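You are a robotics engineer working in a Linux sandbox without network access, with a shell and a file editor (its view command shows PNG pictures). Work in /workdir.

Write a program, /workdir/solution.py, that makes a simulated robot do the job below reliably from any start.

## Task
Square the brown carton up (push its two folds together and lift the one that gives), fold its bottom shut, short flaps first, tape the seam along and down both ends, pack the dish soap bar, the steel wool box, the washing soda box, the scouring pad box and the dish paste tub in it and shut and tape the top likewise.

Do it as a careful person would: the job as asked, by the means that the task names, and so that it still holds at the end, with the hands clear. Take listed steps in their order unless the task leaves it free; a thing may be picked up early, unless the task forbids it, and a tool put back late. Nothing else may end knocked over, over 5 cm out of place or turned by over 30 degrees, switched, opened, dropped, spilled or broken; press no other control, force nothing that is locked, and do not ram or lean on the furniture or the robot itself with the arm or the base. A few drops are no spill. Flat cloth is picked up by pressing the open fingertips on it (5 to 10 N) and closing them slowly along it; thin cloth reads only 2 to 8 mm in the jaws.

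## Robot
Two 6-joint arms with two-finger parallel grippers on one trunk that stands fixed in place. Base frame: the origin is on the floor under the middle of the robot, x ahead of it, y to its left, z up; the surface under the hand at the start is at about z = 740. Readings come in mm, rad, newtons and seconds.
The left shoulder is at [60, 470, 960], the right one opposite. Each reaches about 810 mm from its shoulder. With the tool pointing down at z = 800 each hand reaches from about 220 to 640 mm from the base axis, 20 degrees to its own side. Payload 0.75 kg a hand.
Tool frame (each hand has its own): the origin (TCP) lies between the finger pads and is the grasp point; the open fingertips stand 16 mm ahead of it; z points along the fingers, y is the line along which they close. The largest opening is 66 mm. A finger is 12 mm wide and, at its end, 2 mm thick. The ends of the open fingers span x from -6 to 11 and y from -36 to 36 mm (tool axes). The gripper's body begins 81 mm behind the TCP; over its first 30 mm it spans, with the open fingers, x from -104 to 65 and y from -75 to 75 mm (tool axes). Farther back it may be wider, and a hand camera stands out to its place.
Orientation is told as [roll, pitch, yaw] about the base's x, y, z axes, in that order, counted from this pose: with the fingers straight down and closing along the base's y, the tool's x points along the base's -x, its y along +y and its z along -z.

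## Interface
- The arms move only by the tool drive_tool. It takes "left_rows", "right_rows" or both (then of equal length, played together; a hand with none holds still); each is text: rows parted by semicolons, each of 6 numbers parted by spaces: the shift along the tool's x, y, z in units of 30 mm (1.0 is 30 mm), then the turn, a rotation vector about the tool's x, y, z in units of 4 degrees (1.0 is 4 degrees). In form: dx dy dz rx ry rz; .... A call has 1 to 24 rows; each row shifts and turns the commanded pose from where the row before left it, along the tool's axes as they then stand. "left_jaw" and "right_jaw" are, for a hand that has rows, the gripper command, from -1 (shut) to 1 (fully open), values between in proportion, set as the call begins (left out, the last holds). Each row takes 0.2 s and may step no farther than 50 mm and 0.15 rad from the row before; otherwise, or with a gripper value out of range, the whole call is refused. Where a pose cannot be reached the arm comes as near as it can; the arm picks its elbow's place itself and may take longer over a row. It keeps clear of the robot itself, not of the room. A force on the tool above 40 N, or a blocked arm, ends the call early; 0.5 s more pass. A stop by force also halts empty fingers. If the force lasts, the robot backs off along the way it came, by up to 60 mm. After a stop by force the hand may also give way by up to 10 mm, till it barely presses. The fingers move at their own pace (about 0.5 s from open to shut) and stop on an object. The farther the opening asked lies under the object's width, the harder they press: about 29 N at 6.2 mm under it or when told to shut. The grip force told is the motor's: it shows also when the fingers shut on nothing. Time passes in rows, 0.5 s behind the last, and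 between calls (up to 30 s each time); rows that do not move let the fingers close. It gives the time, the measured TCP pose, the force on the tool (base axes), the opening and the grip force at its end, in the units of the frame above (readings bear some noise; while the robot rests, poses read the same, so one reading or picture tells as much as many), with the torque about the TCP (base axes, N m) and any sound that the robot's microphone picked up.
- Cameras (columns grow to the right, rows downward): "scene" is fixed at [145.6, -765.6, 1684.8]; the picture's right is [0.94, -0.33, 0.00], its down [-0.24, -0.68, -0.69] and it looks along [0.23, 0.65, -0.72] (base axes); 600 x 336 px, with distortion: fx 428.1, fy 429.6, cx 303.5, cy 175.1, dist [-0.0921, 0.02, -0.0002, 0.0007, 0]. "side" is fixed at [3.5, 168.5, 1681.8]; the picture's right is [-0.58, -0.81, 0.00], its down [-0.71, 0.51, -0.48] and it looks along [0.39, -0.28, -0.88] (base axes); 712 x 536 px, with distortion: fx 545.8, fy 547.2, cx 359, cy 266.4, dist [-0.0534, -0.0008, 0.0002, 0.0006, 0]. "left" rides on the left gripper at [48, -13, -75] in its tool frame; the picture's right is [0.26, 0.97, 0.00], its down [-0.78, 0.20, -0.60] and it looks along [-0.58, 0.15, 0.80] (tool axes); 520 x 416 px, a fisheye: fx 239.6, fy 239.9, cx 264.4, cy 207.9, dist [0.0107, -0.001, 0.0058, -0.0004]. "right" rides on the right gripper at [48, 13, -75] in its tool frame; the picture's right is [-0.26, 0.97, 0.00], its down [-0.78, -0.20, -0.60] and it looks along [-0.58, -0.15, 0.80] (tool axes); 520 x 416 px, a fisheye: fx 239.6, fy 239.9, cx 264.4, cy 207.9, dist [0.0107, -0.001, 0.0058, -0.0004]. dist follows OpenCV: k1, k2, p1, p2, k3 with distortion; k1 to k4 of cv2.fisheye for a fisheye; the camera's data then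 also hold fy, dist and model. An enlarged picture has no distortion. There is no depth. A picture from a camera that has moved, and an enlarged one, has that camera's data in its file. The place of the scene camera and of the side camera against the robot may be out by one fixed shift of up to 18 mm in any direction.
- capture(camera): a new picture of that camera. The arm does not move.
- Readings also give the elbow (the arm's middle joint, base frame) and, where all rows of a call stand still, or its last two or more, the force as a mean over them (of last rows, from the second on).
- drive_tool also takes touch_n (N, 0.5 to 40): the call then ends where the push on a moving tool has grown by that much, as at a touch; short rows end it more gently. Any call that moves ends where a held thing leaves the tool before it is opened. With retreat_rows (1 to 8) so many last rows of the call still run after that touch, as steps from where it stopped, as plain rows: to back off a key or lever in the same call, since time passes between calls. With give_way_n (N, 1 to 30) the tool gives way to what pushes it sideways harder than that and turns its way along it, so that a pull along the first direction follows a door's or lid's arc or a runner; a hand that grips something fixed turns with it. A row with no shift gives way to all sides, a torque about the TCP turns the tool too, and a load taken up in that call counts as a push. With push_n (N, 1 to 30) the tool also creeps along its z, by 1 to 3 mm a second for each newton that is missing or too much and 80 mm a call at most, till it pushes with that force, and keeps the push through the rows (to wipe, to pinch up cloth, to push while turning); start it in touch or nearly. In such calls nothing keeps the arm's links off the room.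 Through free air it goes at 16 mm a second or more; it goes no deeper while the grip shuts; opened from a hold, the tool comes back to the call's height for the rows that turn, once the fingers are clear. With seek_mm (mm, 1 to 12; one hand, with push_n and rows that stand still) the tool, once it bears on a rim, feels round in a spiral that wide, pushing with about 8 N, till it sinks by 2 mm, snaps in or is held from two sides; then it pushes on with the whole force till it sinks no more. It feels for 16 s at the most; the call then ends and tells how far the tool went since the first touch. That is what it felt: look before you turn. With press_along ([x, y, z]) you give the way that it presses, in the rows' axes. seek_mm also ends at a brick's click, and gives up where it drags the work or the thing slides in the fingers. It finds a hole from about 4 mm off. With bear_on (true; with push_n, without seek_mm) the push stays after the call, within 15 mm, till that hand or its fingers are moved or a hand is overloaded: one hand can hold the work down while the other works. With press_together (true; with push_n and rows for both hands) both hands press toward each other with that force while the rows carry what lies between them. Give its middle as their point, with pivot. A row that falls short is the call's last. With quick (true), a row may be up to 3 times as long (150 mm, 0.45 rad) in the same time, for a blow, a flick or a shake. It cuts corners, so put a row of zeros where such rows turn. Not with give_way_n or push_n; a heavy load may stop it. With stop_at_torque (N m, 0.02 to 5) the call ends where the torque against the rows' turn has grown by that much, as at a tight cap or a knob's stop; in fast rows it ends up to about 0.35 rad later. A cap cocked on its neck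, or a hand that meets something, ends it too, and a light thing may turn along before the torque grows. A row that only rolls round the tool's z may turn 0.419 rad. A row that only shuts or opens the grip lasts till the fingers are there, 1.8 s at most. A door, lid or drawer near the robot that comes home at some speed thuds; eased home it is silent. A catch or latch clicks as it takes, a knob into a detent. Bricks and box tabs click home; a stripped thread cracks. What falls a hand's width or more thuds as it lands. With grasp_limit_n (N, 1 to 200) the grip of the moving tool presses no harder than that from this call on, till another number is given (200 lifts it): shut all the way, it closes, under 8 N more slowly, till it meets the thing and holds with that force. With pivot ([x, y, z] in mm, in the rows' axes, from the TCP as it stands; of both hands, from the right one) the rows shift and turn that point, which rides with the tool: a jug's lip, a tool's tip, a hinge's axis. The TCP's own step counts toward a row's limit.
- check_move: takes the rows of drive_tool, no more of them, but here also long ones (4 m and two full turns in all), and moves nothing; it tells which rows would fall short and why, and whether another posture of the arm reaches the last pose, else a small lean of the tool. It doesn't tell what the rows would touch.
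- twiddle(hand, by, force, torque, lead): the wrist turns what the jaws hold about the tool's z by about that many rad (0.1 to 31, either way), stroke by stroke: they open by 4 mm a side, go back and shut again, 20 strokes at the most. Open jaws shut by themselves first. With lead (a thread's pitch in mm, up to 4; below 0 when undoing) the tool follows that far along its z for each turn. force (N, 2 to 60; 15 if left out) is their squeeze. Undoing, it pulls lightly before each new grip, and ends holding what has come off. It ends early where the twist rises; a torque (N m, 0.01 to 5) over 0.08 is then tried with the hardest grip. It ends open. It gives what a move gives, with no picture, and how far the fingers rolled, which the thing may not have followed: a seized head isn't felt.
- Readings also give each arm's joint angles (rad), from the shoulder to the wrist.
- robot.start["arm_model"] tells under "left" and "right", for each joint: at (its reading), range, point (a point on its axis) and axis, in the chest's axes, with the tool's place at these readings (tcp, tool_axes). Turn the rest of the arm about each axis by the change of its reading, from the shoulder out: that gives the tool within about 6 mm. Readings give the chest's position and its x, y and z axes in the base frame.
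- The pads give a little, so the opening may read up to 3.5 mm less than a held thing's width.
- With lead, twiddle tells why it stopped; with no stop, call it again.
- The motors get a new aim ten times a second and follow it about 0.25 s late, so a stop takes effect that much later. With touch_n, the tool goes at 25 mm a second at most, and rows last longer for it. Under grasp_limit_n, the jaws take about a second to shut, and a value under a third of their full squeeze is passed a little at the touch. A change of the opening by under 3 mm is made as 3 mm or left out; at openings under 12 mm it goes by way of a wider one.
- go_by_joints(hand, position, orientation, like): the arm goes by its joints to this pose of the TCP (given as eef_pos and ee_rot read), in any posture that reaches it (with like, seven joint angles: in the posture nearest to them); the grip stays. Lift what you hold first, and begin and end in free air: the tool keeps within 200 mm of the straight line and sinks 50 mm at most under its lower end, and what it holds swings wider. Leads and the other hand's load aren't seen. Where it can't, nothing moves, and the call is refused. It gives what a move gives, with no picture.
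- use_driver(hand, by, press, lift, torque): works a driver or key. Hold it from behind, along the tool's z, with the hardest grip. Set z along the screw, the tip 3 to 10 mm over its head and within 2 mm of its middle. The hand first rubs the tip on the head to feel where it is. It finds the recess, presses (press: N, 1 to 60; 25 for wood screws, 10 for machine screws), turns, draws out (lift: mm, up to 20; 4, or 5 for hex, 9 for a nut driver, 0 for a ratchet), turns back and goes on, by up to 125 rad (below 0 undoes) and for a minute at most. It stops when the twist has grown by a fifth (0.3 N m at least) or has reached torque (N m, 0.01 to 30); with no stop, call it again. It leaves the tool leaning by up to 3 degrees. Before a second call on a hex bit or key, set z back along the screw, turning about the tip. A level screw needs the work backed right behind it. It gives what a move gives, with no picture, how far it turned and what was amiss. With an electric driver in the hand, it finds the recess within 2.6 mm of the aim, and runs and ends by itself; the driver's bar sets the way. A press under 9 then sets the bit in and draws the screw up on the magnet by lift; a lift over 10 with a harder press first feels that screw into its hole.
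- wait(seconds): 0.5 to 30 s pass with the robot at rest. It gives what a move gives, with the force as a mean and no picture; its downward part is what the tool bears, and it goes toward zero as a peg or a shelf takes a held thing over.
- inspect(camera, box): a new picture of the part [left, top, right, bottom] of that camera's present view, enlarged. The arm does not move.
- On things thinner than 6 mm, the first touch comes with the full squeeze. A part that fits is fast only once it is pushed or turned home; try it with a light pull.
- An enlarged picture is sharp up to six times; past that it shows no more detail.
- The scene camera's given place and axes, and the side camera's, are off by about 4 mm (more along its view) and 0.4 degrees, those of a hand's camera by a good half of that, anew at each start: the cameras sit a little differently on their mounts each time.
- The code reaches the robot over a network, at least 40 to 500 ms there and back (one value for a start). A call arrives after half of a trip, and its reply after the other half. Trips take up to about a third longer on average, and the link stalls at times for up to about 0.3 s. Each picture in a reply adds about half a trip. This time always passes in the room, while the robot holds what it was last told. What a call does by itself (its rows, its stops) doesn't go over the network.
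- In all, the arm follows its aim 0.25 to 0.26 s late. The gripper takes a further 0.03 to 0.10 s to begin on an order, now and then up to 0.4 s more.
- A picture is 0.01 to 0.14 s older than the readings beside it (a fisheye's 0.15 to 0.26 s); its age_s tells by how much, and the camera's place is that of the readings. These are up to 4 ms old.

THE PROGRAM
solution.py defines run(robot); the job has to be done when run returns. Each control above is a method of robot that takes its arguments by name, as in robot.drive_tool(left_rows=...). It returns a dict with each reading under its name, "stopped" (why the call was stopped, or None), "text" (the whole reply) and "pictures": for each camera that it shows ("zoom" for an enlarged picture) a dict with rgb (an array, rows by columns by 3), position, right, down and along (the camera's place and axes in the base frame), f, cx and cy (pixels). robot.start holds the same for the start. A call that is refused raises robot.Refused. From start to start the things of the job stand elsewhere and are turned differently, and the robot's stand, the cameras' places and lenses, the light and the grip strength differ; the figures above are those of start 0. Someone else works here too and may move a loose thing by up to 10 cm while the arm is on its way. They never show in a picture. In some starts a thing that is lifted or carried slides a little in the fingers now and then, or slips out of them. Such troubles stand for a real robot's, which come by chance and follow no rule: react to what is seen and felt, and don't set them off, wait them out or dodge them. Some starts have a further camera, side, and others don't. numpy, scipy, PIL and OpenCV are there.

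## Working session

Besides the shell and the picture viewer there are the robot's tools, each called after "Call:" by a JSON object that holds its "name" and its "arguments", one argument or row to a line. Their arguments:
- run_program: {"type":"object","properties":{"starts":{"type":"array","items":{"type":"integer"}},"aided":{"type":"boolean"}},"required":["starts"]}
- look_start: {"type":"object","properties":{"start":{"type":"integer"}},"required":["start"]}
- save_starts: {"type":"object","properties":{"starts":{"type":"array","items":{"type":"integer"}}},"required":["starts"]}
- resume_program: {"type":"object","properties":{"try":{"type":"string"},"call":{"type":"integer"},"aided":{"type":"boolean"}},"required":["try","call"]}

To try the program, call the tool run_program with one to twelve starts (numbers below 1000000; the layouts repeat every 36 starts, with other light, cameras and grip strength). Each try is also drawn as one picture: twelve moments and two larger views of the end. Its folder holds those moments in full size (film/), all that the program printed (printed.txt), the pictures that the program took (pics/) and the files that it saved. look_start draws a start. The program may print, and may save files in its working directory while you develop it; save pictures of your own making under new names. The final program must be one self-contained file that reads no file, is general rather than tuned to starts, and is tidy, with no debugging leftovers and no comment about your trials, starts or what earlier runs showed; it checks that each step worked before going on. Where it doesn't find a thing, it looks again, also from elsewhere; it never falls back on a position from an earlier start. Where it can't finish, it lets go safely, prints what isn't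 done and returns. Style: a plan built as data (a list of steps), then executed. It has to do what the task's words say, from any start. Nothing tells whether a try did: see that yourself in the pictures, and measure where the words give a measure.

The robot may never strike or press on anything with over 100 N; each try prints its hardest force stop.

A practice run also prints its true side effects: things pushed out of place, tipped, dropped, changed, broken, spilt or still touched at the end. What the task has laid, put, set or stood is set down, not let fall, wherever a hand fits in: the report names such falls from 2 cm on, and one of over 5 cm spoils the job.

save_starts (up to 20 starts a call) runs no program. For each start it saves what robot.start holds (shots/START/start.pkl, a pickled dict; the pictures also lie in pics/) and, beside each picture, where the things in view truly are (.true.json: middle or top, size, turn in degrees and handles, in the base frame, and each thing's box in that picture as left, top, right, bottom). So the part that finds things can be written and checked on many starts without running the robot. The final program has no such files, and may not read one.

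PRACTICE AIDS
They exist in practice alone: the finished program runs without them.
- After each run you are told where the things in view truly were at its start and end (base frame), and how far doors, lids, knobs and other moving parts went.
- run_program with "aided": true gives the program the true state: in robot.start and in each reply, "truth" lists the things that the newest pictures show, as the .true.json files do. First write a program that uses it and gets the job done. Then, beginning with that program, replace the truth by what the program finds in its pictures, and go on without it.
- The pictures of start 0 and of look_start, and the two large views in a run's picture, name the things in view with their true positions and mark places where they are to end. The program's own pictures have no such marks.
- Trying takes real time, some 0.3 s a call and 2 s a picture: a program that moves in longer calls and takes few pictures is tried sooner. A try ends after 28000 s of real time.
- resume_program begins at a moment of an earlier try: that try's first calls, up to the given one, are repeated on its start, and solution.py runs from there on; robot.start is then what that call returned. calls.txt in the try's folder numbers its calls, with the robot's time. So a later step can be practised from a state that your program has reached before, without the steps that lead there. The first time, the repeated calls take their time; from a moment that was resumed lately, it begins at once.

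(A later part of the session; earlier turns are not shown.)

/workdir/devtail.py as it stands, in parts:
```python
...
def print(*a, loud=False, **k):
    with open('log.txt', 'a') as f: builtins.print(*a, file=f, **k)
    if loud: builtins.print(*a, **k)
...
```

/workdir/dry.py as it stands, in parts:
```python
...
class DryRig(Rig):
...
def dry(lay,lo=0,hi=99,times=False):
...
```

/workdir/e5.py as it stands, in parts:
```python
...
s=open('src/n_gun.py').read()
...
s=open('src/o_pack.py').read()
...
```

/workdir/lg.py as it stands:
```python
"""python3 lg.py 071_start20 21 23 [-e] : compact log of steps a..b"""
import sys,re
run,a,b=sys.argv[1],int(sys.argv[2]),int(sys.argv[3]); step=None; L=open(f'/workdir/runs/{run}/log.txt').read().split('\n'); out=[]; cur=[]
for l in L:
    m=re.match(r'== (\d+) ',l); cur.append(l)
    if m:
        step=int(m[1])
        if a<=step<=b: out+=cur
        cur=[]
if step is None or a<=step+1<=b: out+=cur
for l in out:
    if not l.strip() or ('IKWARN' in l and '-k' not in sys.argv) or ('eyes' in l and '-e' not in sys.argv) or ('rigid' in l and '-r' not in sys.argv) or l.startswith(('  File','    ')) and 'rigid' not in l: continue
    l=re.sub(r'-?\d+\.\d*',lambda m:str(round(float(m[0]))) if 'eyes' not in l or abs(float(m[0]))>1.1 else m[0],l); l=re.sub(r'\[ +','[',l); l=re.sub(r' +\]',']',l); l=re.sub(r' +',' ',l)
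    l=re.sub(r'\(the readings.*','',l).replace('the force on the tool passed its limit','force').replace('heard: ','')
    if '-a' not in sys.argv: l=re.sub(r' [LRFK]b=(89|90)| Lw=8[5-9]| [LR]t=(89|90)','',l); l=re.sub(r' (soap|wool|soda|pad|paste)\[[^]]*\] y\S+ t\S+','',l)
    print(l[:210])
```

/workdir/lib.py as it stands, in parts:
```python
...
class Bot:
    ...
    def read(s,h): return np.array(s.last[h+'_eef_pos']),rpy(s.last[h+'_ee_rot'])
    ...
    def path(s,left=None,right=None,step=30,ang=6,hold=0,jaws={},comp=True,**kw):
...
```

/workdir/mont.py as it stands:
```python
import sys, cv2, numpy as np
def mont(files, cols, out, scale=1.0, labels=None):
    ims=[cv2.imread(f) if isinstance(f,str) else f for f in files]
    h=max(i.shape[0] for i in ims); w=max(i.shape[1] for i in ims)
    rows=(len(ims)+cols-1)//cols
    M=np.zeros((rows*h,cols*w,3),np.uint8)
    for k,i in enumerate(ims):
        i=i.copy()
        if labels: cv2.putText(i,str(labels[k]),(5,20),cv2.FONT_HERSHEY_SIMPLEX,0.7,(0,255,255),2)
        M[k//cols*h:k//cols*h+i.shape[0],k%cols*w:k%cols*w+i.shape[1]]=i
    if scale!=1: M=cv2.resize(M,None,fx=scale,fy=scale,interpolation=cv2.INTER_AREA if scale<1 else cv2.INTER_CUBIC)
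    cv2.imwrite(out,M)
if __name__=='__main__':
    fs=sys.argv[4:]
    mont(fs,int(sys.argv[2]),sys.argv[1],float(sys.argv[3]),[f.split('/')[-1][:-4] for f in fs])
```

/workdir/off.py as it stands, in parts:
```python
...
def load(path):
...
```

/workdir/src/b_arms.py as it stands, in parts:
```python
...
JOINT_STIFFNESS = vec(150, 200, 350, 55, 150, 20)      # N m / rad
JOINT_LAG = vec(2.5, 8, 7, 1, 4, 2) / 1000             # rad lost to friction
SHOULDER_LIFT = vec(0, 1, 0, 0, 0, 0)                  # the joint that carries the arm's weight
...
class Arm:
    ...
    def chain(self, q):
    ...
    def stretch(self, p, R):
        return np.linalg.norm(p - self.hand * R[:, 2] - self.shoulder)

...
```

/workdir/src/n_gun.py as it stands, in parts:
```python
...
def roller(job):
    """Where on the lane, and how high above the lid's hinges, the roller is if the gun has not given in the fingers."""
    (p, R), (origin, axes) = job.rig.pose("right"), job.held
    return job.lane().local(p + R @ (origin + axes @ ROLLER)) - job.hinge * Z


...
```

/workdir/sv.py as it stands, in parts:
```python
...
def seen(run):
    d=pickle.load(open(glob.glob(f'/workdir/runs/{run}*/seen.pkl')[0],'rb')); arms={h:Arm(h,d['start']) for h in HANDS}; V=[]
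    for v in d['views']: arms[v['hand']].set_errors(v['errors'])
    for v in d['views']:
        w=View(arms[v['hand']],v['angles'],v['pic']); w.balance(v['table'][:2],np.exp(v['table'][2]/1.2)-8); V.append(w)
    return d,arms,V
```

```bash
cd /workdir && python3 lg.py 072_start657 7 7 -e -k | cut -c1-200 | head -40; python3 - <<'E'
import pickle,sys,numpy as np
sys.path.insert(0,'/workdir')
for run,name,lo,hi in (('072_start514','dish soap bar',100,160),('072_start749','steel wool box',340,400),('072_start769','dish paste tub',40,100)):
    class U(pickle.Unpickler):
        def find_class(s,m,n):
            try: return super().find_class(m,n)
            except Exception: return type(n,(),{})
    d=U(open(f'runs/{run}/seen.pkl','rb')).load()
    print(run,[(n,np.round(t['centre']).tolist(),t.get('tilt')) for n,T in d['truth'] if lo<n<hi for t in T if t['name']==name])
E
```

```text
#200 turned: l[372 81 955] d[0 -2 2] F[-1 0 2] w2 box[342 10 862] 136
#205 right folded: l[378 85 954] d[6 2 4] F[2 0 21] w2 r[312 19 916] d[1 2 1] F[-2 -1 19] w0 Ft=6 box[348 14 861] 137
 eyes #209 standing carton: [350, 16, 136, 1, 90, 92, 90] 0.77 161
#212 left folded: l[358 33 913] d[0 1 -2] F[4 1 19] w0 r[313 19 916] d[2 2 1] F[-1 -3 20] w0 Ft=10 box[345 11 861] 137
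#216 held: l[384 -29 913] d[1 0 -1] F[7 -5 12] w0 r[276 -16 1015] d[-3 -1 -5] F[2 5 -3] w0 box[344 10 861] 136
 eyes #218 standing carton: [357, 18, 137, 90, 90, 90, 90] 0.64 117
 eyes #218 standing carton: [348, 6, 136, 53, 89, 51, 89] 0.61 104
 eyes #218 standing carton: [357, 18, 137, 90, 90, 90, 90] 0.64 117
 eyes #218 standing carton: [350, 5, 138, 55, 89, 51, 89] 0.51 88
 eyes #223 standing carton: [349, 12, 133, 91, 91, 90, 90] 0.61 200
 eyes #223 standing carton: [349, 13, 133, 57, 90, 54, 89] 0.51 168
 eyes #223 standing carton: [349, 12, 133, 91, 91, 90, 90] 0.59 195
 eyes #223 standing carton: [349, 13, 133, 57, 90, 54, 89] 0.51 166
TROUBLE in 7 fold the long bottom flaps : the standing carton was not found call 223 t=440
#224 trouble: l[384 -28 914] d[1 1 0] F[6 -4 8] w0 box[344 10 861] 136
Could not fold the long bottom flaps: the standing carton was not found
 eyes #229 standing carton: [346, 29, 136, 0.98, 90, 94, 91] 0.61 242
 eyes #229 standing carton: [345, 28, 136, 0.1, 0.0, 0.0, 0.28] 0.57 221
 eyes #229 standing carton: [345, 28, 136, -0.63, 89, 0.0, 89] 0.63 232
 eyes #229 standing carton: [345, 29, 136, -0.77, 89, 54, 89] 0.63 257
 eyes #229 standing carton: [346, 28, 136, 54, 89, 55, 89] 0.79 306
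 eyes #229 standing carton: [346, 29, 136, 88, 90, 93, 90] 0.74 269
#235 left folded: l[350 48 913] d[-3 3 -2] F[2 0 19] w0 r[315 37 917] d[3 0 2] F[0 0 20] w0 Kt=3 box[344 30 861] 136
#239 held: l[379 -13 914] d[0 3 0] F[9 -8 8] w0 r[273 0 1015] d[-1 2 -5] F[2 6 -1] w0 Lb=92 box[342 28 861] 136
 eyes #241 standing carton: [346, 29, 135, 90, 90, 87, 90] 0.87 139
== 7 fold the long bottom flaps done at call 241 t=478
072_start514 [(101, [320.0, -115.0, 755.0], 0), (102, [320.0, -115.0, 755.0], 0), (103, [320.0, -115.0, 755.0], 0), (104, [320.0, -115.0, 755.0], 0), (105, [320.0, -115.0, 755.0], 0), (106, [320.0, -115.0, 755.0], 0), (107, [320.0, -115.0, 755.0], 0), (108, [320.0, -115.0, 755.0], 0), (109, [320.0, -115.0, 755.0], 0), (110, [320.0, -115.0, 755.0], 0), (111, [320.0, -115.0, 755.0], 0), (112, [320.0, -115.0, 755.0], 0), (113, [320.0, -115.0, 755.0], 0), (114, [320.0, -115.0, 755.0], 0), (115, [320.0, -115.0, 755.0], 0), (116, [320.0, -115.0, 755.0], 0), (117, [320.0, -115.0, 755.0], 0), (118, [320.0, -115.0, 755.0], 0), (119, [320.0, -115.0, 755.0], 0), (120, [320.0, -115.0, 755.0], 0), (121, [320.0, -115.0, 755.0], 0), (122, [320.0, -115.0, 755.0], 0), (123, [320.0, -115.0, 755.0], 0), (124, [320.0, -115.0, 755.0], 0), (125, [320.0, -115.0, 755.0], 0), (126, [320.0, -115.0, 755.0], 0), (127, [371.0, -121.0, 755.0], 0), (128, [371.0, -121.0, 755.0], 0), (129, [371.0, -121.0, 755.0], 0), (130, [371.0, -121.0, 755.0], 0), (131, [373.0, -119.0, 755.0], 0), (132, [376.0, -114.0, 755.0], 0), (133, [376.0, -114.0, 755.0], 0), (134, [377.0, -114.0, 755.0], 0), (135, [385.0, -114.0, 765.0], 90), (136, [386.0, -113.0, 765.0], 90), (137, [386.0, -113.0, 765.0], 90), (138, [392.0, -113.0, 765.0], 90), (139, [392.0, -113.0, 765.0], 90), (140, [392.0, -113.0, 765.0], 90), (141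, [392.0, -113.0, 765.0], 90), (142, [392.0, -113.0, 765.0], 90), (143, [392.0, -113.0, 765.0], 90), (144, [392.0, -113.0, 765.0], 90), (145, [392.0, -113.0, 765.0], 90), (146, [392.0, -113.0, 765.0], 90), (147, [392.0, -113.0, 765.0], 90), (148, [392.0, -113.0, 765.0], 90), (149, [392.0, -113.0, 765.0], 90), (150, [392.0, -113.0, 765.0], 90), (151, [392.0, -113.0, 765.0], 90), (152, [392.0, -113.0, 765.0], 90), (153, [392.0, -113.0, 765.0], 90), (154, [392.0, -113.0, 765.0], 90), (155, [392.0, -113.0, 765.0], 90), (156, [392.0, -113.0, 765.0], 90), (157, [392.0, -113.0, 765.0], 90), (158, [392.0, -113.0, 765.0], 90), (159, [392.0, -113.0, 765.0], 90)]
072_start749 [(341, [425.0, -255.0, 760.0], 0), (342, [425.0, -255.0, 760.0], 0), (343, [425.0, -255.0, 760.0], 0), (344, [425.0, -255.0, 760.0], 0), (345, [425.0, -255.0, 760.0], 0), (346, [425.0, -255.0, 760.0], 0), (347, [425.0, -255.0, 760.0], 0), (348, [425.0, -255.0, 760.0], 0), (349, [425.0, -255.0, 760.0], 0), (350, [425.0, -255.0, 760.0], 0), (351, [425.0, -255.0, 760.0], 0), (352, [425.0, -255.0, 760.0], 0), (353, [425.0, -255.0, 760.0], 0), (354, [425.0, -255.0, 760.0], 0), (355, [425.0, -255.0, 760.0], 0), (356, [425.0, -255.0, 760.0], 0), (357, [425.0, -255.0, 760.0], 0), (358, [425.0, -255.0, 760.0], 0), (359, [425.0, -255.0, 760.0], 0), (360, [425.0, -255.0, 760.0], 0), (361, [425.0, -255.0, 760.0], 0), (362, [425.0, -255.0, 760.0], 0), (363, [425.0, -255.0, 760.0], 0), (364, [425.0, -255.0, 760.0], 0), (365, [425.0, -255.0, 760.0], 0), (366, [425.0, -255.0, 760.0], 0), (367, [425.0, -255.0, 760.0], 0), (368, [425.0, -255.0, 760.0], 0), (369, [425.0, -255.0, 760.0], 0), (370, [425.0, -255.0, 760.0], 0), (371, [425.0, -255.0, 760.0], 0), (372, [425.0, -255.0, 760.0], 0), (373, [425.0, -255.0, 760.0], 0), (374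, [425.0, -255.0, 760.0], 0), (375, [425.0, -255.0, 760.0], 0), (376, [425.0, -255.0, 760.0], 0), (377, [425.0, -255.0, 760.0], 0), (378, [425.0, -255.0, 760.0], 0), (379, [425.0, -255.0, 760.0], 0), (380, [391.0, -219.0, 760.0], 0), (381, [360.0, -188.0, 760.0], 0), (382, [360.0, -188.0, 760.0], 0), (383, [360.0, -188.0, 760.0], 0), (384, [360.0, -188.0, 760.0], 0), (385, [360.0, -188.0, 760.0], 0), (386, [360.0, -188.0, 760.0], 0), (387, [360.0, -188.0, 760.0], 0), (388, [360.0, -188.0, 760.0], 0), (389, [360.0, -188.0, 760.0], 0), (390, [360.0, -188.0, 760.0], 0), (391, [360.0, -188.0, 760.0], 0), (392, [360.0, -188.0, 760.0], 0), (393, [360.0, -188.0, 760.0], 0), (394, [360.0, -188.0, 760.0], 0), (395, [360.0, -188.0, 760.0], 0), (396, [360.0, -188.0, 760.0], 0), (397, [362.0, -188.0, 760.0], 0), (398, [362.0, -188.0, 760.0], 0), (399, [358.0, -187.0, 875.0], 1)]
072_start769 [(41, [671.0, -181.0, 759.0], 0), (42, [671.0, -181.0, 759.0], 0), (43, [671.0, -181.0, 759.0], 0), (44, [671.0, -181.0, 759.0], 0), (45, [671.0, -181.0, 759.0], 0), (46, [671.0, -181.0, 759.0], 0), (47, [671.0, -181.0, 759.0], 0), (48, [671.0, -181.0, 759.0], 0), (49, [671.0, -181.0, 759.0], 0), (50, [671.0, -181.0, 759.0], 0), (51, [671.0, -181.0, 759.0], 0), (52, [671.0, -181.0, 759.0], 0), (53, [671.0, -181.0, 759.0], 0), (54, [671.0, -181.0, 759.0], 0), (55, [671.0, -181.0, 759.0], 0), (56, [671.0, -181.0, 759.0], 0), (57, [671.0, -181.0, 759.0], 0), (58, [671.0, -181.0, 759.0], 0), (59, [671.0, -181.0, 759.0], 0), (60, [671.0, -181.0, 759.0], 0), (61, [671.0, -181.0, 759.0], 0), (62, [671.0, -181.0, 759.0], 0), (63, [671.0, -181.0, 759.0], 0), (64, [671.0, -181.0, 759.0], 0), (65, [671.0, -181.0, 759.0], 0), (66, [671.0, -181.0, 759.0], 0), (67, [624.0, -207.0, 759.0], 0), (68, [623.0, -208.0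, 759.0], 0), (69, [623.0, -208.0, 759.0], 0), (70, [623.0, -208.0, 759.0], 0), (71, [623.0, -208.0, 759.0], 0), (72, [623.0, -208.0, 759.0], 0), (73, [623.0, -208.0, 759.0], 0), (74, [618.0, -264.0, 759.0], 0), (75, [618.0, -272.0, 759.0], 0), (76, [618.0, -272.0, 759.0], 0), (77, [618.0, -272.0, 759.0], 0), (78, [618.0, -272.0, 759.0], 0), (79, [618.0, -272.0, 759.0], 0), (80, [617.0, -272.0, 759.0], 0), (81, [617.0, -272.0, 759.0], 0), (82, [617.0, -272.0, 759.0], 0), (83, [617.0, -272.0, 759.0], 0), (84, [622.0, -289.0, 759.0], 0), (85, [622.0, -289.0, 759.0], 0), (86, [622.0, -289.0, 759.0], 0), (87, [622.0, -289.0, 759.0], 0), (88, [622.0, -289.0, 759.0], 0), (89, [622.0, -289.0, 759.0], 0), (90, [622.0, -289.0, 759.0], 0), (91, [622.0, -289.0, 759.0], 0), (92, [622.0, -289.0, 759.0], 0), (93, [622.0, -289.0, 759.0], 0), (94, [622.0, -289.0, 759.0], 0), (95, [622.0, -289.0, 759.0], 0), (96, [623.0, -289.0, 760.0], 0), (97, [623.0, -289.0, 760.0], 0), (98, [578.0, -302.0, 870.0], 1), (99, [603.0, -216.0, 804.0], 1)]
```

```bash
cd /workdir && cat dry.py; cat src/b_arms.py; cat src/e_views.py
```

```text
"""offline dry run: python3 dry.py [layouts...]  (-v: all warnings; -s a:b step range to report)"""
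import sys,os
exec(open('/workdir/off.py').read())
from collections import defaultdict
L=pickle.load(open('/workdir/layouts.pkl','rb')); ST=pickle.load(open('/workdir/shots/20/start.pkl','rb'))
def box_pts(x0,x1,y0,y1,d0,d1,sp=12):
    ax=[np.linspace(a,b,max(2,int(abs(b-a)/sp)+1)) for a,b in ((x0,x1),(y0,y1),(16-d0,16-d1))]; P=np.stack(np.meshgrid(*ax),-1).reshape(-1,3)
    on=sum((P[:,i]==ax[i][0])|(P[:,i]==ax[i][-1]) for i in range(3)); return P[on>=2] if sp<20 else P[on>=1]
PARTS={'rail':box_pts(-30,30,-75,75,92,120),'bigcam':box_pts(-104,-60,-22,22,108,155),'cam':box_pts(45,65,-24,24,88,108),'body':box_pts(-30,30,-30,30,120,230,20)}
def depth(P,prism):
    ring,other=prism; cap=np.cross(ring[1]-ring[0],ring[2]-ring[1]); n=np.vstack([np.cross(np.roll(ring,-1,axis=0)-ring,other-ring),cap,cap]); a=np.vstack([ring,ring[0],other[0]])
    n*=np.sign(((a-(ring+other).mean(0)/2)*n).sum(1))[:,None]; n/=np.linalg.norm(n,axis=1)[:,None]; d=P@n.T-(a*n).sum(1); return np.where(d.max(1)>0,np.linalg.norm(np.maximum(d,0),axis=1) if len(n)==6 else d.max(1),d.max(1)).min()
def index(arm,q,gunat,wt):
    p,R,pts,ax=arm.chain(q); S,E,Wr=pts[0],pts[2],pts[3]; r=lambda P:(P-S)@heading(np.degrees(q[0]))/1000
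    return 9.81*(0.793*r(S+(E-S)*0.68)+0.322*r(E+(Wr-E)*.35)+0.415*r(E+(Wr-E)*.84)+.115*r(Wr+40*R[:,2])+.45*r(Wr+95*R[:,2])+.17*r(Wr+150*R[:,2]))+wt*r(gunat)
class World: pass
class DryRig(Rig):
    def __init__(s):
        s.arms={h:Arm(h,ST) for h in HANDS}; s.now=dict(ST); s.t=0; s.jaw={h:66 for h in HANDS}; s.sounds=''; s.width=None
        for h in HANDS: Rig.take_over(s,h)
    def angles(s,h): return s.arms[h].aim_q if s.arms[h].aim_q is not None else Rig.angles(s,h)
    def lag(s,h): return vec(0,0,20*(W.step==3))
    def opening(s,h): return max(s.jaw[h],s.width or 2) if W.label.startswith(('pack','clear')) else 22
    def tip(s,h,point=TIP): return Rig.tip(s,h,point)
    def wait(s,t): s.t+=t
    def settle(s,*h,**k): s.t+=1.2
    def play(s,rows,jaws,options):
        n=len(next(iter(rows.values()))); s.t+=n*.2+.8*-(-n//24); s.jaw.update(jaws); s.sounds='rip rip'; import inspect as I; line=next(f'{f.filename.split("/")[-1][0]}{f.lineno}' for f in I.stack(0) if f.filename.split('/')[-1][0] in 'mnog')
        for i in range(n):
            for h in rows:
                a=s.arms[h]; w,q,a.way=rows[h][i]; dq=abs(q-a.aim_q).max(); a.aim_q=q; a.push=w[2]; p,R=w[:2]; wr=p-a.hand*R[:,2]-a.shoulder
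                for k,v in (('far',580-np.linalg.norm(wr)),('near',np.hypot(*wr[:2])-190),('room',(a.room(q)-.02)*100),('q4',(abs(q[4])-(.27 if W.job.held else .12))*100),('dq',(.5-dq)*100)): warn(h[0],k+(str(np.argmin(np.minimum(q-a.limits[:,0],a.limits[:,1]-q))) if k=='room' else ''),v,line)
            if 'right' in rows and s.arms['right'].way[1]<0 and s.arms['right'].push[2]>2.5-9*bool(W.job.held):
                a=s.arms['right']; p,R=s.aim('right')[:2]; hd=W.job.held; warn('r','lift',(11.3-index(a,a.aim_q,p+R@(hd[0]+hd[1]@GUN_WEIGHT_AT) if hd else p+R@TIP,5 if hd else a.push[2]+.5))*10,line)
            if CLEAR and (i%2==0 or i==n-1): s.clear(rows,line)
        return True
    def clear(s,hands,line):
        j=W.job; obs={'beam':[block(vec(60,0,796),vec(200,1200,76))],'table':[block(vec(W.near+400,W.left-600,720),vec(800,1200,40))]}
        if j.gun and not j.held: obs['gun']=solids(gun_bulk()[:2],j.gun); obs['leaf']=[block(vec(W.hub[0]+135,W.hub[1]-30,900),vec(60,420,320))]
        if j.hinge and W.label not in ('turn the carton over',): obs['box']=solids(standing_carton(j.hinge,W.flaps(j)),j.box)
        obs['goods']=[b for g,sp in j.goods.items() for b in solids(g.shape(),sp)]
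        cl={}
        for h in HANDS: p,R=s.aim(h)[:2]; cl[h]={k:p+P@R.T for k,P in PARTS.items()}
        if j.held:
            p,R=s.aim('right')[:2]; 
            if 'down' not in W.label: cl['right']['roll']=p+(j.held[0]+corners_of(gun_bulk()[:1])@j.held[1].T)@R.T
        for h in hands:
            for k,P in cl[h].items():
                c=P.mean(0)
                for name,S in obs.items():
                    for b in S:
                        if (np.maximum(b.min((0,1))-P.max(0),P.min(0)-b.max((0,1)))).max()<8: warn(h[0],k+'-'+name,depth(P,b)-4,line)
        A,B=(np.concatenate(list(cl[h].values())+[s.tip(h)[None]]) for h in HANDS)
        if np.linalg.norm(A.mean(0)-B.mean(0))<400:
            from scipy.spatial import cKDTree; d,n1,n2=min((cKDTree(P).query(Q)[0].min(),a,b) for a,P in [*cl['left'].items(),('tip',s.tip('left')[None])] for b,Q in [*cl['right'].items(),('tip',s.tip('right')[None])]); warn('b',f'hands-{n1}-{n2}',d-25,line)
def warn(h,k,v,line):
    if v<0:
        key=(W.step,h,k,line); W.warn[key]=min(W.warn.get(key,0),v)
class DryEyes(Eyes):
    def picture(s,h): s.rig.t+=.2; return None
    def survey(s):
        s.from_aside(HANDS)
        for h in HANDS: s.look(h,WORK_AREA,ALL_ROUND); s.look(h,GUN_AREA,((25,45,250),(0,50,330))); s.rig.park(h)
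        s.table_near,s.table_left=W.near,W.left; s.rig.t+=13; f=W.lay['flat']; return Spot(f[:2],f[2]),Spot(W.hub,W.lay['gunyaw'])
    def fit(s,name,views,model,colours,guess,*a): s.rig.t+=1.5; return 1,guess
    def tape_on(s,*a): return [1,1,1]
    def held_gun(s,o,a): return o,a
    def goods(s,wanted,others,above=860):
        for x in (-130,120): s.look('right',GOODS_AREA+x*X,((0,70,300),(-40,55,280)),above)
        s.rig.t+=10; out={g:Spot(W.lay['goods'][g.name][:2],W.lay['goods'][g.name][2]) for g in wanted}
        s.bare=BARE[W.l] if W.l in BARE else (MAP[...,0]>W.near)&(MAP[...,1]<W.left)&(MAP[...,1]>-440+W.left-325)&~covered(others+[block(vec(W.near+205,W.left-655,750),vec(215,215,10)),block(vec(W.hub[0]+200,0,750),vec(170,2000,10))]+[b for g,sp in out.items() for b in solids(g.shape(),sp)],MAP)
        return out
    def good(s,good,guess,others): s.look('right',guess.at(0,0,770),[(-25,58,220)],880); s.rig.width=good.size[1]-1; return guess
BARE=pickle.load(open('/workdir/bare.pkl','rb')); W=World(); exec(os.environ.get('SET','')); CLEAR='-q' not in sys.argv
def flaps(j):
    if 'long' in W.label: return (90,90,90,90) if W.ops.get('folds') else (0,90,j.flaps[2],90)
    return (0,90,j.flaps[2] if 'top' not in W.label else 50,90) if 'short' in W.label else j.flaps
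W.flaps=flaps
def traced(name):
    f=globals()[name]
    def g(*a,**k): W.ops[name]=W.ops.get(name,0)+1; W.log.append(name); return f(*a,**k)
    globals()[name]=g
for n in ('swing_handle','slide_gun','take_far_flap','drag','set_down'): traced(n)
Job.note=lambda j,tag,**k: W.ops.__setitem__('folds',1) if tag=='right folded' else None
def dry(lay,lo=0,hi=99,times=False):
    W.lay=L[lay]; W.hub=np.array(L[lay]['hub'])+[16,0]*0 if False else np.array(L[lay]['hub'],float); W.near,W.left=EDGES[lay]; W.warn={}; W.log=[]
    j=W.job=Job.__new__(Job); j.rig=DryRig(); j.eyes=DryEyes(j.rig); j.box=j.hinge=j.gun=j.gun_home=j.held=None; j.flaps=UPRIGHT; j.goods={}; j.fold=0; j.packed=[]; j.put_down=None; W.l=lay; info=[]
    global CLEAR; want='-q' not in sys.argv
    for W.step,st in enumerate(PLAN):
        W.label,f,a=st.label,st.action,st.arguments
        if W.step>hi: break
        W.ops={}; t=j.rig.t; CLEAR=want and W.step>=lo
        try: f(j,*a)
        except Trouble as e: info.append(f'TROUBLE{W.step} {e}')
        if times: print(W.step,W.label,round(j.rig.t-t))
        if 0: info.append(f'box{W.step}={np.int32(j.box.centre[:2])},{j.box.yaw:.0f}')
        if W.step==2: W.area=work_area(j); W.after=dict(j.goods); info+=['STAYS '+g.name for g,sp in j.goods.items() if covered(W.area,corners_of(solids(g.shape(),sp))).any()]
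        if W.step==6: info.append(f'ready={np.int32(j.gun.centre[:2]-W.hub)},{j.gun.yaw:.0f}')
        info+=[f'{W.step}:{k[:7]}'+(f'x{v}' if v>1 else '') for k,v in W.ops.items() if k!='folds' and (W.step,k) not in ((6,'swing_handle'),(7,'take_far_flap'),(22,'take_far_flap'),(27,'swing_handle'),(13,'take_far_flap'),(19,'take_far_flap'))or v>1]
    return j,info,{k:v for k,v in W.warn.items() if k[0]>=lo}
EDGES=pickle.load(open('/workdir/edges.pkl','rb'))
if __name__=='__main__':
    a=[x for x in sys.argv[1:] if not x.startswith('-') and ':' not in x]; lo,hi=next((map(int,x.split(':')) for x in sys.argv[1:] if ':' in x),(0,99)); lays=list(map(int,a)) or range(36)
    def one(l):
        j,info,w=dry(l,lo,hi,'-t' in sys.argv); return l,j.rig.t,info,w
    import multiprocessing as mp; ALL=defaultdict(dict)
    for l,t,info,w in mp.Pool(2).imap(one,lays) if len(lays)>1 else map(one,lays):
        if '-i' in sys.argv or any('TROUBLE' in x or 'STAYS' in x for x in info): print(l,f't={t:.0f}',*info)
        for k,v in w.items(): ALL[k[:3]].setdefault(l,[0,set()]); ALL[k[:3]][l][0]=min(ALL[k[:3]][l][0],v); ALL[k[:3]][l][1].add(k[3])
    for k,d in sorted(ALL.items()):
        o=sorted(d,key=lambda l:d[l][0]); print(*k,f'n={len(d)}',' '.join(f'{l}:{d[l][0]:.0f}' for l in o[:4]),','.join(sorted(set().union(*[v[1] for v in d.values()]))))
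# ---------------------------------------------------------------- arms

TIP = vec(3, 0, 16)                                    # fingertips in the tool frame
JOINT_STIFFNESS = vec(150, 200, 350, 55, 150, 20)      # N m / rad
JOINT_LAG = vec(2.5, 8, 7, 1, 4, 2) / 1000             # rad lost to friction
SHOULDER_LIFT = vec(0, 1, 0, 0, 0, 0)                  # the joint that carries the arm's weight
NO_PUSH = np.zeros(6)
HAND_DOWN = np.diag([-1.0, 1, -1])
WRIST_BENT = vec(0, 0, 0, 0, 1, 0)                     # picks the usual one of the two wrist postures


class Arm:
    """Kinematics of one arm, and what it was last told."""

    def __init__(self, name, start):
        model = start["arm_model"][name]
        used = [0, 1, 3, 4, 5, 6]
        points = np.array(model["point"])[used]
        self.name = name
        self.shoulder = points[1] + start["chest position"]
        self.limits = np.array(model["range"])[used]
        self.upper = np.linalg.norm(points[2] - points[1])
        self.fore = np.linalg.norm(points[4] - points[2])
        self.hand = np.linalg.norm(np.array(model["tcp"]) - points[4])
        self.crank = np.arcsin(59.6 / self.upper)      # the upper arm is cranked forward
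        self.signs = vec(-1, 1, 1, -1, 1, -1) if name == "left" else np.ones(6)   # the left arm counts mirrored
        self.set_errors(np.zeros(17))
        self.trim = np.zeros(6)
        self.way = np.zeros(6)                         # the way each joint last moved
        self.push = NO_PUSH
        self.told = self.aim_q = None

    def set_errors(self, errors):
        """How the real arm departs from its drawing: in its joints, at its base and in its camera's seat."""
        self.errors, self.offset, self.base_shift, self.seat_shift = errors, errors[:6], errors[8:11], errors[14:]
        self.base_tilt, self.seat_turn = rot_exp([*errors[6:8], 0]), rot_exp(errors[11:14])

    def true_pose(self, q):
        """Where the tool truly is at these motor angles."""
        p, R = self.forward(q + self.offset)
        return self.shoulder + self.base_shift + self.base_tilt @ (p - self.shoulder), self.base_tilt @ R

    def true_angles(self, p, R, near=WRIST_BENT):
        """The motor angles that truly bring the tool to the pose."""
        p = self.shoulder + (p - self.shoulder - self.base_shift) @ self.base_tilt
        return self.inverse(p, self.base_tilt.T @ R, near) - self.offset

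    def chain(self, q):
        base = about_z(q[0])
        upper = base @ about_y(q[1] + self.crank)
        fore = base @ about_y(q[1] + q[2])
        rolled = fore @ about_z(q[3])
        R = rolled @ about_y(q[4]) @ about_z(q[5])
        elbow = self.shoulder + self.upper * upper[:, 2]
        wrist = elbow + self.fore * fore[:, 2]
        points = [self.shoulder, self.shoulder, elbow, wrist, wrist, wrist]
        axes = [Z, base[:, 1], base[:, 1], fore[:, 2], rolled[:, 1], R[:, 2]]
        return wrist + self.hand * R[:, 2], R, np.array(points), np.array(axes)

    def forward(self, q):
        return self.chain(q)[:2]

    def stretch(self, p, R):
        return np.linalg.norm(p - self.hand * R[:, 2] - self.shoulder)

    def solutions(self, p, R):
        """Both wrist postures that give the pose, whether or not the joints allow them."""
        w = p - self.hand * R[:, 2] - self.shoulder
        span = min(np.linalg.norm(w), self.upper + self.fore - 1e-6)
        bend = np.arccos((span ** 2 - self.upper ** 2 - self.fore ** 2) / (2 * self.upper * self.fore))
        lead = np.arctan2(self.fore * np.sin(bend), self.upper + self.fore * np.cos(bend))
        q0 = np.arctan2(w[1], w[0])
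        q1 = np.arctan2(np.hypot(w[0], w[1]), w[2]) - lead - self.crank
        q2 = bend + self.crank
        M = (about_z(q0) @ about_y(q1 + q2)).T @ R
        pitch = np.arccos(np.clip(M[2, 2], -1, 1))
        return [vec(q0, q1, q2, np.arctan2(s * M[1, 2], s * M[0, 2]), s * pitch,
                    np.arctan2(s * M[2, 1], -s * M[2, 0])) for s in (1, -1)]

    def inverse(self, p, R, near):
        return min(self.solutions(p, R), key=lambda q: abs(q[3] - near[3]) + 3 * abs(q[4] - near[4]))

    def room(self, q):
        """How far (rad) the posture is from the nearest joint limit."""
        return min((q - self.limits[:, 0]).min(), (self.limits[:, 1] - q).min())

    def reaches(self, waypoint, stretch=572):
        """Whether the arm gets there within its joints' limits and without straightening its wrist."""
        q = self.true_angles(*waypoint[:2])
        return self.stretch(*waypoint[:2]) < stretch and self.room(q) > 0.015 and abs(q[4]) > 0.14

    def command(self, q, way, push):
        """The pose to ask for so that the soft joints come to rest at q while the tool exerts push."""
        p, _, points, axes = self.chain(q)
        torque = np.cross(axes, p - points) @ push[:3] / 1000 + axes @ push[3:]
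        load = SHOULDER_LIFT * 1.3e-3 * np.hypot(*(points[4] - self.shoulder)[:2]) / 62
        sag = 1.385 * load - SHOULDER_LIFT * 4.9e-3
        return self.forward(q + (JOINT_LAG + load) * way - sag + self.trim + torque / JOINT_STIFFNESS)


# ---------------------------------------------------------------- pictures

ARM_ERRORS = np.r_[[0.04] * 6, [0.008] * 2, [3.0] * 3, [0.005] * 3, [2.5] * 3]   # their usual sizes
TABLE_TINT = vec(-0.17, -0.12)                         # log(R/G) and log(B/G) of the table top under white light
TABLE_COLOUR = vec(150, 180, 160)
MAP = np.stack(np.meshgrid(np.arange(170, 780, 3), np.arange(-560, 480, 3), TABLE, indexing="ij"), -1)[:, :, 0]
COLOURS = {                                            # hue and its spread (degrees), least and most saturation
    "table": (215, 42, 0.10, 0.42), "card": (297, 36, 0.20, 0.95), "tape": (297, 25, 0.55, 9), "red": (353, 24, 0.42, 9),
}


def shades(rgb):
    """Colours as two tints and a brightness, on a scale of logarithms."""
    logs = np.log(rgb + 8)
    return np.stack([logs[..., 0] - logs[..., 1], logs[..., 2] - logs[..., 1], 1.2 * logs[..., 1]], -1)


def ramp(value, width):
    return np.clip(0.5 + value / width, 0, 1)


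class View:
    """A picture from a hand's camera, and the joint readings that it was taken at."""

    def __init__(self, arm, angles, picture):
        self.arm, self.angles, self.lens = arm, angles, picture
        p, R = arm.forward(angles)
        self.seat = R.T @ (picture["position"] - p)
        self.facing = R.T @ np.c_[picture["right"], picture["down"], picture["along"]]
        self.locate()
        self.rgb = cv2.GaussianBlur(picture["rgb"].astype(np.float32), (0, 0), 0.7)
        self.shades = shades(self.rgb)

    def locate(self):
        p, R = self.arm.true_pose(self.angles)
        self.eye, self.axes = p + R @ (self.seat + self.arm.seat_shift), R @ self.arm.seat_turn @ self.facing

    def table_colour(self):
        """Tint and brightness of the bare table in this picture, if enough of it shows."""
        grid = np.stack(np.meshgrid(np.arange(280, 740, 8), np.arange(-400, 240, 8), TABLE), -1).reshape(-1, 3)
        pixels = self.project(grid)
        tint, rgb = self.sample(self.shades, pixels)[:, :2], self.sample(self.rgb, pixels)
        bare = (tint[:, 0] < -0.05) & (tint[:, 0] > -0.4) & (tint[:, 1] < 0) & (tint[:, 1] > -0.35) & (rgb[:, 1] > 55)
        unclipped = bare & (rgb[:, 1] < 245)
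        if bare.sum() > 100:
            return np.median(tint[unclipped if unclipped.sum() > 40 else bare], axis=0), np.median(rgb[bare, 1])

    def balance(self, table_tint, brightness):
        self.table = vec(*table_tint, 1.2 * np.log(brightness + 8))
        tint = self.shades[..., :2] - table_tint + TABLE_TINT
        self.hue = np.degrees(np.arctan2(tint[..., 1], tint[..., 0])).astype(np.float32)
        self.saturation = np.linalg.norm(tint, axis=2).astype(np.float32)
        dark = ((self.rgb.max(2) < 0.45 * brightness) & (self.saturation < 0.25)).astype(np.uint8)
        robot = cv2.morphologyEx(cv2.morphologyEx(dark, cv2.MORPH_OPEN, np.ones((5, 5))), cv2.MORPH_CLOSE, np.ones((9, 9)))
        self.blocked = cv2.dilate(robot, np.ones((5, 5))) > 0
        self.maps = {}

    def coloured(self, colours):
        """How surely each pixel has one of the colours; not a number where the robot is in the way."""
        if colours == "not table":
            return 1 - self.coloured("table")
        if colours not in self.maps:
            names = colours.split()
            shares = [ramp(spread - abs(wrap(self.hue - hue)), 14) * ramp(self.saturation - least, 0.1)
                      * ramp(most - self.saturation, 0.1) for hue, spread, least, most in map(COLOURS.get, names)]
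            self.maps[colours] = np.where(self.blocked, np.nan, np.max(shares, axis=0)).astype(np.float32)
        return self.maps[colours]

    def project(self, points):
        ray, lens = (points - self.eye) @ self.axes, self.lens
        radius = np.hypot(ray[..., 0], ray[..., 1]) + 1e-9
        angle = np.minimum(np.arctan2(radius, ray[..., 2]), 1.6)
        scale = angle * np.polyval([*lens["dist"][::-1], 1], angle ** 2) / radius
        return ray[..., :2] * scale[..., None] * [lens["f"], lens["fy"]] + [lens["cx"], lens["cy"]]

    @staticmethod
    def sample(image, pixels):
        grid = pixels.reshape(len(pixels), -1, 2).astype(np.float32)
        values = cv2.remap(image, grid, None, cv2.INTER_LINEAR, borderValue=(np.nan,) * 3)
        return values.reshape(pixels.shape[:-1] + image.shape[2:])

    def share(self, colours, points):
        return self.sample(self.coloured(colours), self.project(points))

    def shades_at(self, points):
        """How the colours at the points differ from the table's."""
        return self.sample(self.shades, self.project(points)) - self.table + 0 * self.share("table", points)[..., None]

    def edges(self, colours, points, out, reach):
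        """Look along the way out from each point for the place where the colour ends."""
        pixels = self.project(points)
        tangent = self.project(points + np.cross(out, points - self.eye) / 300) - pixels
        normals = tangent[:, ::-1] * [1, -1] / np.linalg.norm(tangent, axis=1)[:, None]
        normals *= np.sign(((self.project(points + out) - pixels) * normals).sum(1))[:, None]
        steps = np.arange(-reach - 4, reach + 5)
        profile = self.sample(self.coloured(colours), pixels[:, None] + steps[:, None] * normals[:, None])
        means = (profile[:, :-2] + profile[:, 1:-1] + profile[:, 2:]) / 3
        drop = means[:, :-4] - means[:, 4:]
        best = np.nan_to_num(drop * (1 - 0.3 * (steps[3:-3] / (reach + 1)) ** 2)).argmax(1)
        pixels = pixels + steps[3:-3][best, None] * normals
        fine = np.arange(-3, 3.1, 0.5)
        change = np.linalg.norm(np.diff(self.sample(self.rgb, pixels[:, None] + fine[:, None] * normals[:, None]), axis=1), axis=2)
        weights = np.nan_to_num(change) ** 3 + 1e-6
        pixels += (weights @ (fine[1:] - 0.25) / weights.sum(1))[:, None] * normals
        return pixels, normals, drop[np.arange(len(best)), best] > 0.45, np.isfinite(drop[:, reach + 1])


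def search(views, shape, colours, guess, span, turns, step):
    """The pose near the guess at which the shape's outline best parts the colour from the rest."""
    ticks = np.arange(-span, span + 1, step)
    shifts = np.stack(np.meshgrid(ticks, ticks, 0), -1).reshape(-1, 1, 3)
    found = []
    for yaw in guess[2] + np.array(turns):
        bodies, score, total = placed(shape, [*guess[:2], yaw]), 0, 1
        for view in views:
            pairs, shares, out = outline(bodies, view.eye, min(2.5 * step, 25))
            points = between(corners_of(bodies), pairs, shares) + shifts
            contrast = view.share(colours, points - step * out) - view.share(colours, points + step * out)
            score, total = score + np.nansum(contrast, axis=1), total + len(out)
        found.append((score.max() / total, *(guess[:2] + shifts[score.argmax(), 0, :2]), yaw))
    return vec(*max(found)[1:]), max(found)[0]


def match(view, bodies, colours, reach, hidden_by=()):
    """Edge points of the bodies, where the picture shows them, and how many of them were in plain view."""
    pairs, shares, out = outline(bodies, view.eye, 6, hidden_by)
    if not len(out):
        return (pairs, shares, np.zeros((0, 2)), np.zeros((0, 2))), 0
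    pixels, normals, found, in_view = view.edges(colours, between(corners_of(bodies), pairs, shares), out, reach)
    return (pairs[found], shares[found], pixels[found], normals[found]), in_view.sum()


def misses(view, corners, matches):
    pairs, shares, pixels, normals = matches
    return ((view.project(between(corners, pairs, shares)) - pixels) * normals).sum(1)


def adjust(errors, values, scales, tolerance, prior):
    """Least squares that shrugs off outliers and stays within about the scales of the prior."""
    for _ in range(2):
        error = errors(values)
        slopes = np.array([errors(values + nudge) - error for nudge in np.diag(scales / 1000)]).T * 1000
        change = np.zeros(len(values))
        for _ in range(8):
            weighted = slopes.T / (tolerance ** 2 + (error + slopes @ change) ** 2) / 8
            change = -np.linalg.solve(weighted @ slopes + np.eye(len(values)), weighted @ error + (values - prior) / scales)
        values = values + change * scales
    return values


def refine(views, model, colours, values, scales, hidden_by=()):
    """Fit the model's values to the edges in the views. Gives them, and the share and count of edge points that agree."""
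    prior = values
    for reach in (9, 5, 3):
        matched = [match(view, model(values), colours, reach, hidden_by) for view in views]

        def errors(trial):
            corners = corners_of(model(trial))
            return np.concatenate([misses(view, corners, matches) for view, (matches, _) in zip(views, matched)])

        values = adjust(errors, values, scales, reach / 3, prior)
    agreeing = (abs(errors(values)) < 2.5).sum()
    return values, agreeing / (1 + sum(count for _, count in matched)), agreeing
```

```bash
cd /workdir && python3 mont.py v/a.png 3 0.75 runs/072_start545/285_n_roll_100_12.png runs/072_start545/288_n_roll_136_-12.png runs/072_start545/293_n_trouble.png runs/072_start545/312_n_trouble.png runs/072_start545/film/11*.png runs/072_start361/film/11*.png; python3 -c "
import pickle; e=pickle.load(open('edges.pkl','rb')); print({k:[round(x) for x in v] for k,v in (e.items() if isinstance(e,dict) else enumerate(e))})"
```

```text
{0: [228, 289], 1: [275, 325], 2: [225, 325], 3: [275, 225], 4: [225, 175], 5: [316, 222], 6: [272, 240], 7: [225, 225], 8: [275, 325], 9: [225, 175], 10: [275, 325], 11: [275, 225], 12: [275, 275], 13: [275, 340], 14: [230, 345], 15: [275, 325], 16: [225, 275], 17: [275, 225], 18: [275, 325], 19: [225, 175], 20: [275, 225], 21: [225, 325], 22: [275, 225], 23: [225, 225], 24: [225, 375], 25: [225, 325], 26: [225, 275], 27: [275, 225], 28: [275, 225], 29: [275, 225], 30: [225, 275], 31: [225, 325], 32: [275, 225], 33: [275, 325], 34: [275, 325], 35: [275, 225]}
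```

View /workdir/v/a.png

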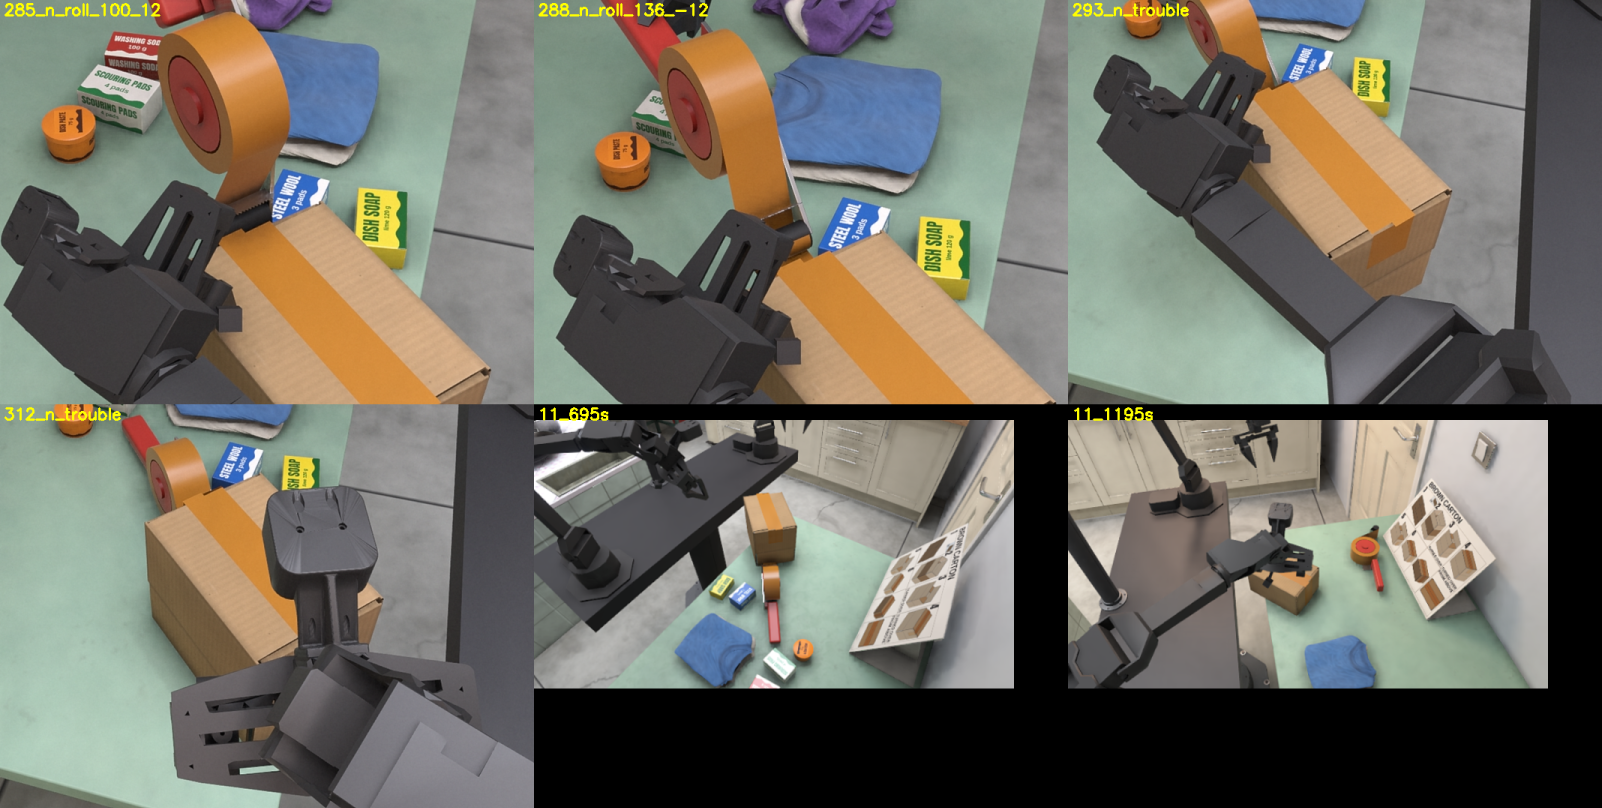

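```bash
cd /workdir && cat > t5.py <<'E'
import sys; sys.argv=['dry.py','-q']
src=open('/workdir/dry.py').read().split("if __name__")[0]; exec(src)
np.set_printoptions(precision=2,suppress=True,linewidth=200)
def est(a,q,way,wt):
    p,R,pts,ax=a.chain(q); J=np.c_[np.cross(ax,p-pts)/1000,ax]
    load=SHOULDER_LIFT*1.3e-3*np.hypot(*(pts[4]-a.shoulder)[:2])/62
    tau=(JOINT_LAG+load)*JOINT_STIFFNESS*way
    return np.linalg.solve(J,tau)[:3], np.abs(np.linalg.inv(J)[:3])@((JOINT_LAG+load)*JOINT_STIFFNESS)
_p=DryRig.play
def play(s,rows,jaws,options):
    if W.step in (9,10) and W.job.held and 'right' in rows:
        a=s.arms['right']; E=[est(a,q,way,5) for w,q,way in rows['right']]; k=int(np.argmax([np.linalg.norm(e[0]) for e in E])); w,q,way=rows['right'][k]
        _p(s,rows,jaws,options)
        print(np.int32(roller(W.job)),'row',k,'/',len(E),'q',q,'str',int(a.stretch(*w[:2])),'F',E[k][0].round(),'worst',int(np.linalg.norm(E[k][1])))
    else: _p(s,rows,jaws,options)
DryRig.play=play
for l in (5,20):
    print('layout',l); dry(l,0,10)
E
python3 t5.py
```

```text
layout 5
[-142    0   24] row 26 / 27 q [ 1.18  0.22  1.21 -0.17  0.74  0.58] str 530 F [ 9. 26. 14.] worst 31
[-132    0  -66] row 0 / 14 q [ 1.19  0.23  1.22 -0.2   0.73  0.6 ] str 527 F [ -1.  -1. -10.] worst 30
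[-87  -4 -45] row 1 / 13 q [ 1.3   0.3   1.37 -0.55  0.64  0.83] str 505 F [ -5. -25.  -7.] worst 28
[-88  -1 -10] row 6 / 15 q [ 1.15  0.19  1.4  -0.28  0.62  0.58] str 499 F [ -8. -23.  -9.] worst 27
[-95   3  26] row 7 / 14 q [1.07 0.18 1.29 0.02 0.68 0.44] str 517 F [13. 22. 13.] worst 29
[-45   0  12] row 6 / 9 q [ 1.05  0.16  1.31 -0.12  0.71  0.38] str 513 F [11. 22. 12.] worst 28
[35  0 12] row 0 / 27 q [ 1.05  0.16  1.31 -0.12  0.71  0.38] str 513 F [11. 22. 12.] worst 28
[99  0 11] row 24 / 27 q [ 0.28  0.36  1.27  1.1   1.04 -0.5 ] str 519 F [27.  6.  7.] worst 30
[136   0 -12] row 23 / 26 q [ 0.03  0.95  0.97  1.55  1.39 -0.45] str 561 F [39. -0. -5.] worst 39
[106   0 -14] row 0 / 8 q [ 0.04  0.93  1.    1.55  1.39 -0.47] str 557 F [-37.  -1.   5.] worst 38
[106   0 -53] row 0 / 10 q [ 0.07  0.88  1.14  1.58  1.36 -0.55] str 539 F [-8.  1. -5.] worst 33
[214   0 -19] row 0 / 30 q [ 0.07  0.92  1.15  1.58  1.34 -0.63] str 538 F [-31.  -1.   7.] worst 32
[ 311  147 -112] row 8 / 17 q [ 0.22  0.49  1.21  0.87  0.93 -1.21] str 530 F [28.  6.  3.] worst 32
[ 310  150 -158] row 7 / 9 q [ 0.27  0.7   1.3   1.61  0.77 -1.91] str 516 F [26.  9. -4.] worst 30
[ 316  127 -181] row 4 / 11 q [ 0.23  0.69  1.42  1.76  0.84 -2.1 ] str 496 F [-24.  -7.   5.] worst 27
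[ 352   -7 -360] row 22 / 25 q [ 0.29  0.92  1.24  0.96  0.63 -1.49] str 524 F [26.  9. -9.] worst 31
[ 352   -7 -360] row 0 / 3 q [ 0.29  0.92  1.24  0.96  0.63 -1.49] str 524 F [26.  9. -9.] worst 31
layout 20
[-141    0   25] row 26 / 27 q [ 1.28  0.22  1.22 -0.29  0.76  0.73] str 528 F [ 6. 26. 14.] worst 30
[-133    0  -66] row 1 / 14 q [ 1.31  0.23  1.24 -0.36  0.75  0.77] str 524 F [ -1.  -1. -10.] worst 30
[-88  -4 -45] row 1 / 13 q [ 1.39  0.31  1.35 -0.64  0.7   0.95] str 507 F [ -3. -26.  -7.] worst 28
[-88  -1 -10] row 5 / 15 q [ 1.27  0.19  1.41 -0.44  0.66  0.76] str 497 F [ -5. -24.  -9.] worst 27
[-95   3  25] row 7 / 14 q [ 1.17  0.16  1.32 -0.12  0.67  0.6 ] str 512 F [11. 22. 12.] worst 28
[-44   0  11] row 6 / 9 q [ 1.16  0.14  1.35 -0.25  0.72  0.54] str 507 F [ 8. 23. 12.] worst 27
[34  0 11] row 0 / 27 q [ 1.16  0.14  1.35 -0.25  0.72  0.54] str 507 F [ 8. 23. 12.] worst 27
[99  0 12] row 24 / 27 q [ 0.33  0.24  1.46  1.12  0.96 -0.54] str 488 F [23.  6.  6.] worst 26
[136   0 -11] row 23 / 26 q [ 0.06  0.8   1.27  1.59  1.37 -0.6 ] str 520 F [28. -0. -6.] worst 29
[106   0 -14] row 0 / 8 q [ 0.07  0.79  1.29  1.59  1.36 -0.62] str 517 F [-28.  -1.   6.] worst 29
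[106   0 -53] row 1 / 10 q [ 0.1   0.76  1.4   1.63  1.33 -0.69] str 500 F [-4.  1. -8.] worst 26
[215   0 -20] row 0 / 30 q [ 0.1   0.79  1.4   1.62  1.32 -0.76] str 498 F [-25.  -1.   8.] worst 26
[ 267  217 -112] row 9 / 18 q [ 0.42  0.51  1.17  0.77  0.8  -1.02] str 535 F [26. 13.  4.] worst 34
[ 267  220 -158] row 7 / 9 q [ 0.46  0.74  1.24  1.66  0.6  -1.88] str 525 F [25. 14. -4.] worst 32
[ 273  197 -181] row 1 / 11 q [ 0.44  0.73  1.3   1.76  0.63 -1.99] str 516 F [-25. -14.   4.] worst 30
[ 309   63 -360] row 22 / 25 q [ 0.47  0.96  1.16  0.86  0.54 -1.26] str 536 F [29. 15. -8.] worst 34
[ 309   63 -360] row 0 / 3 q [ 0.47  0.96  1.16  0.86  0.54 -1.26] str 536 F [29. 15. -8.] worst 34
```

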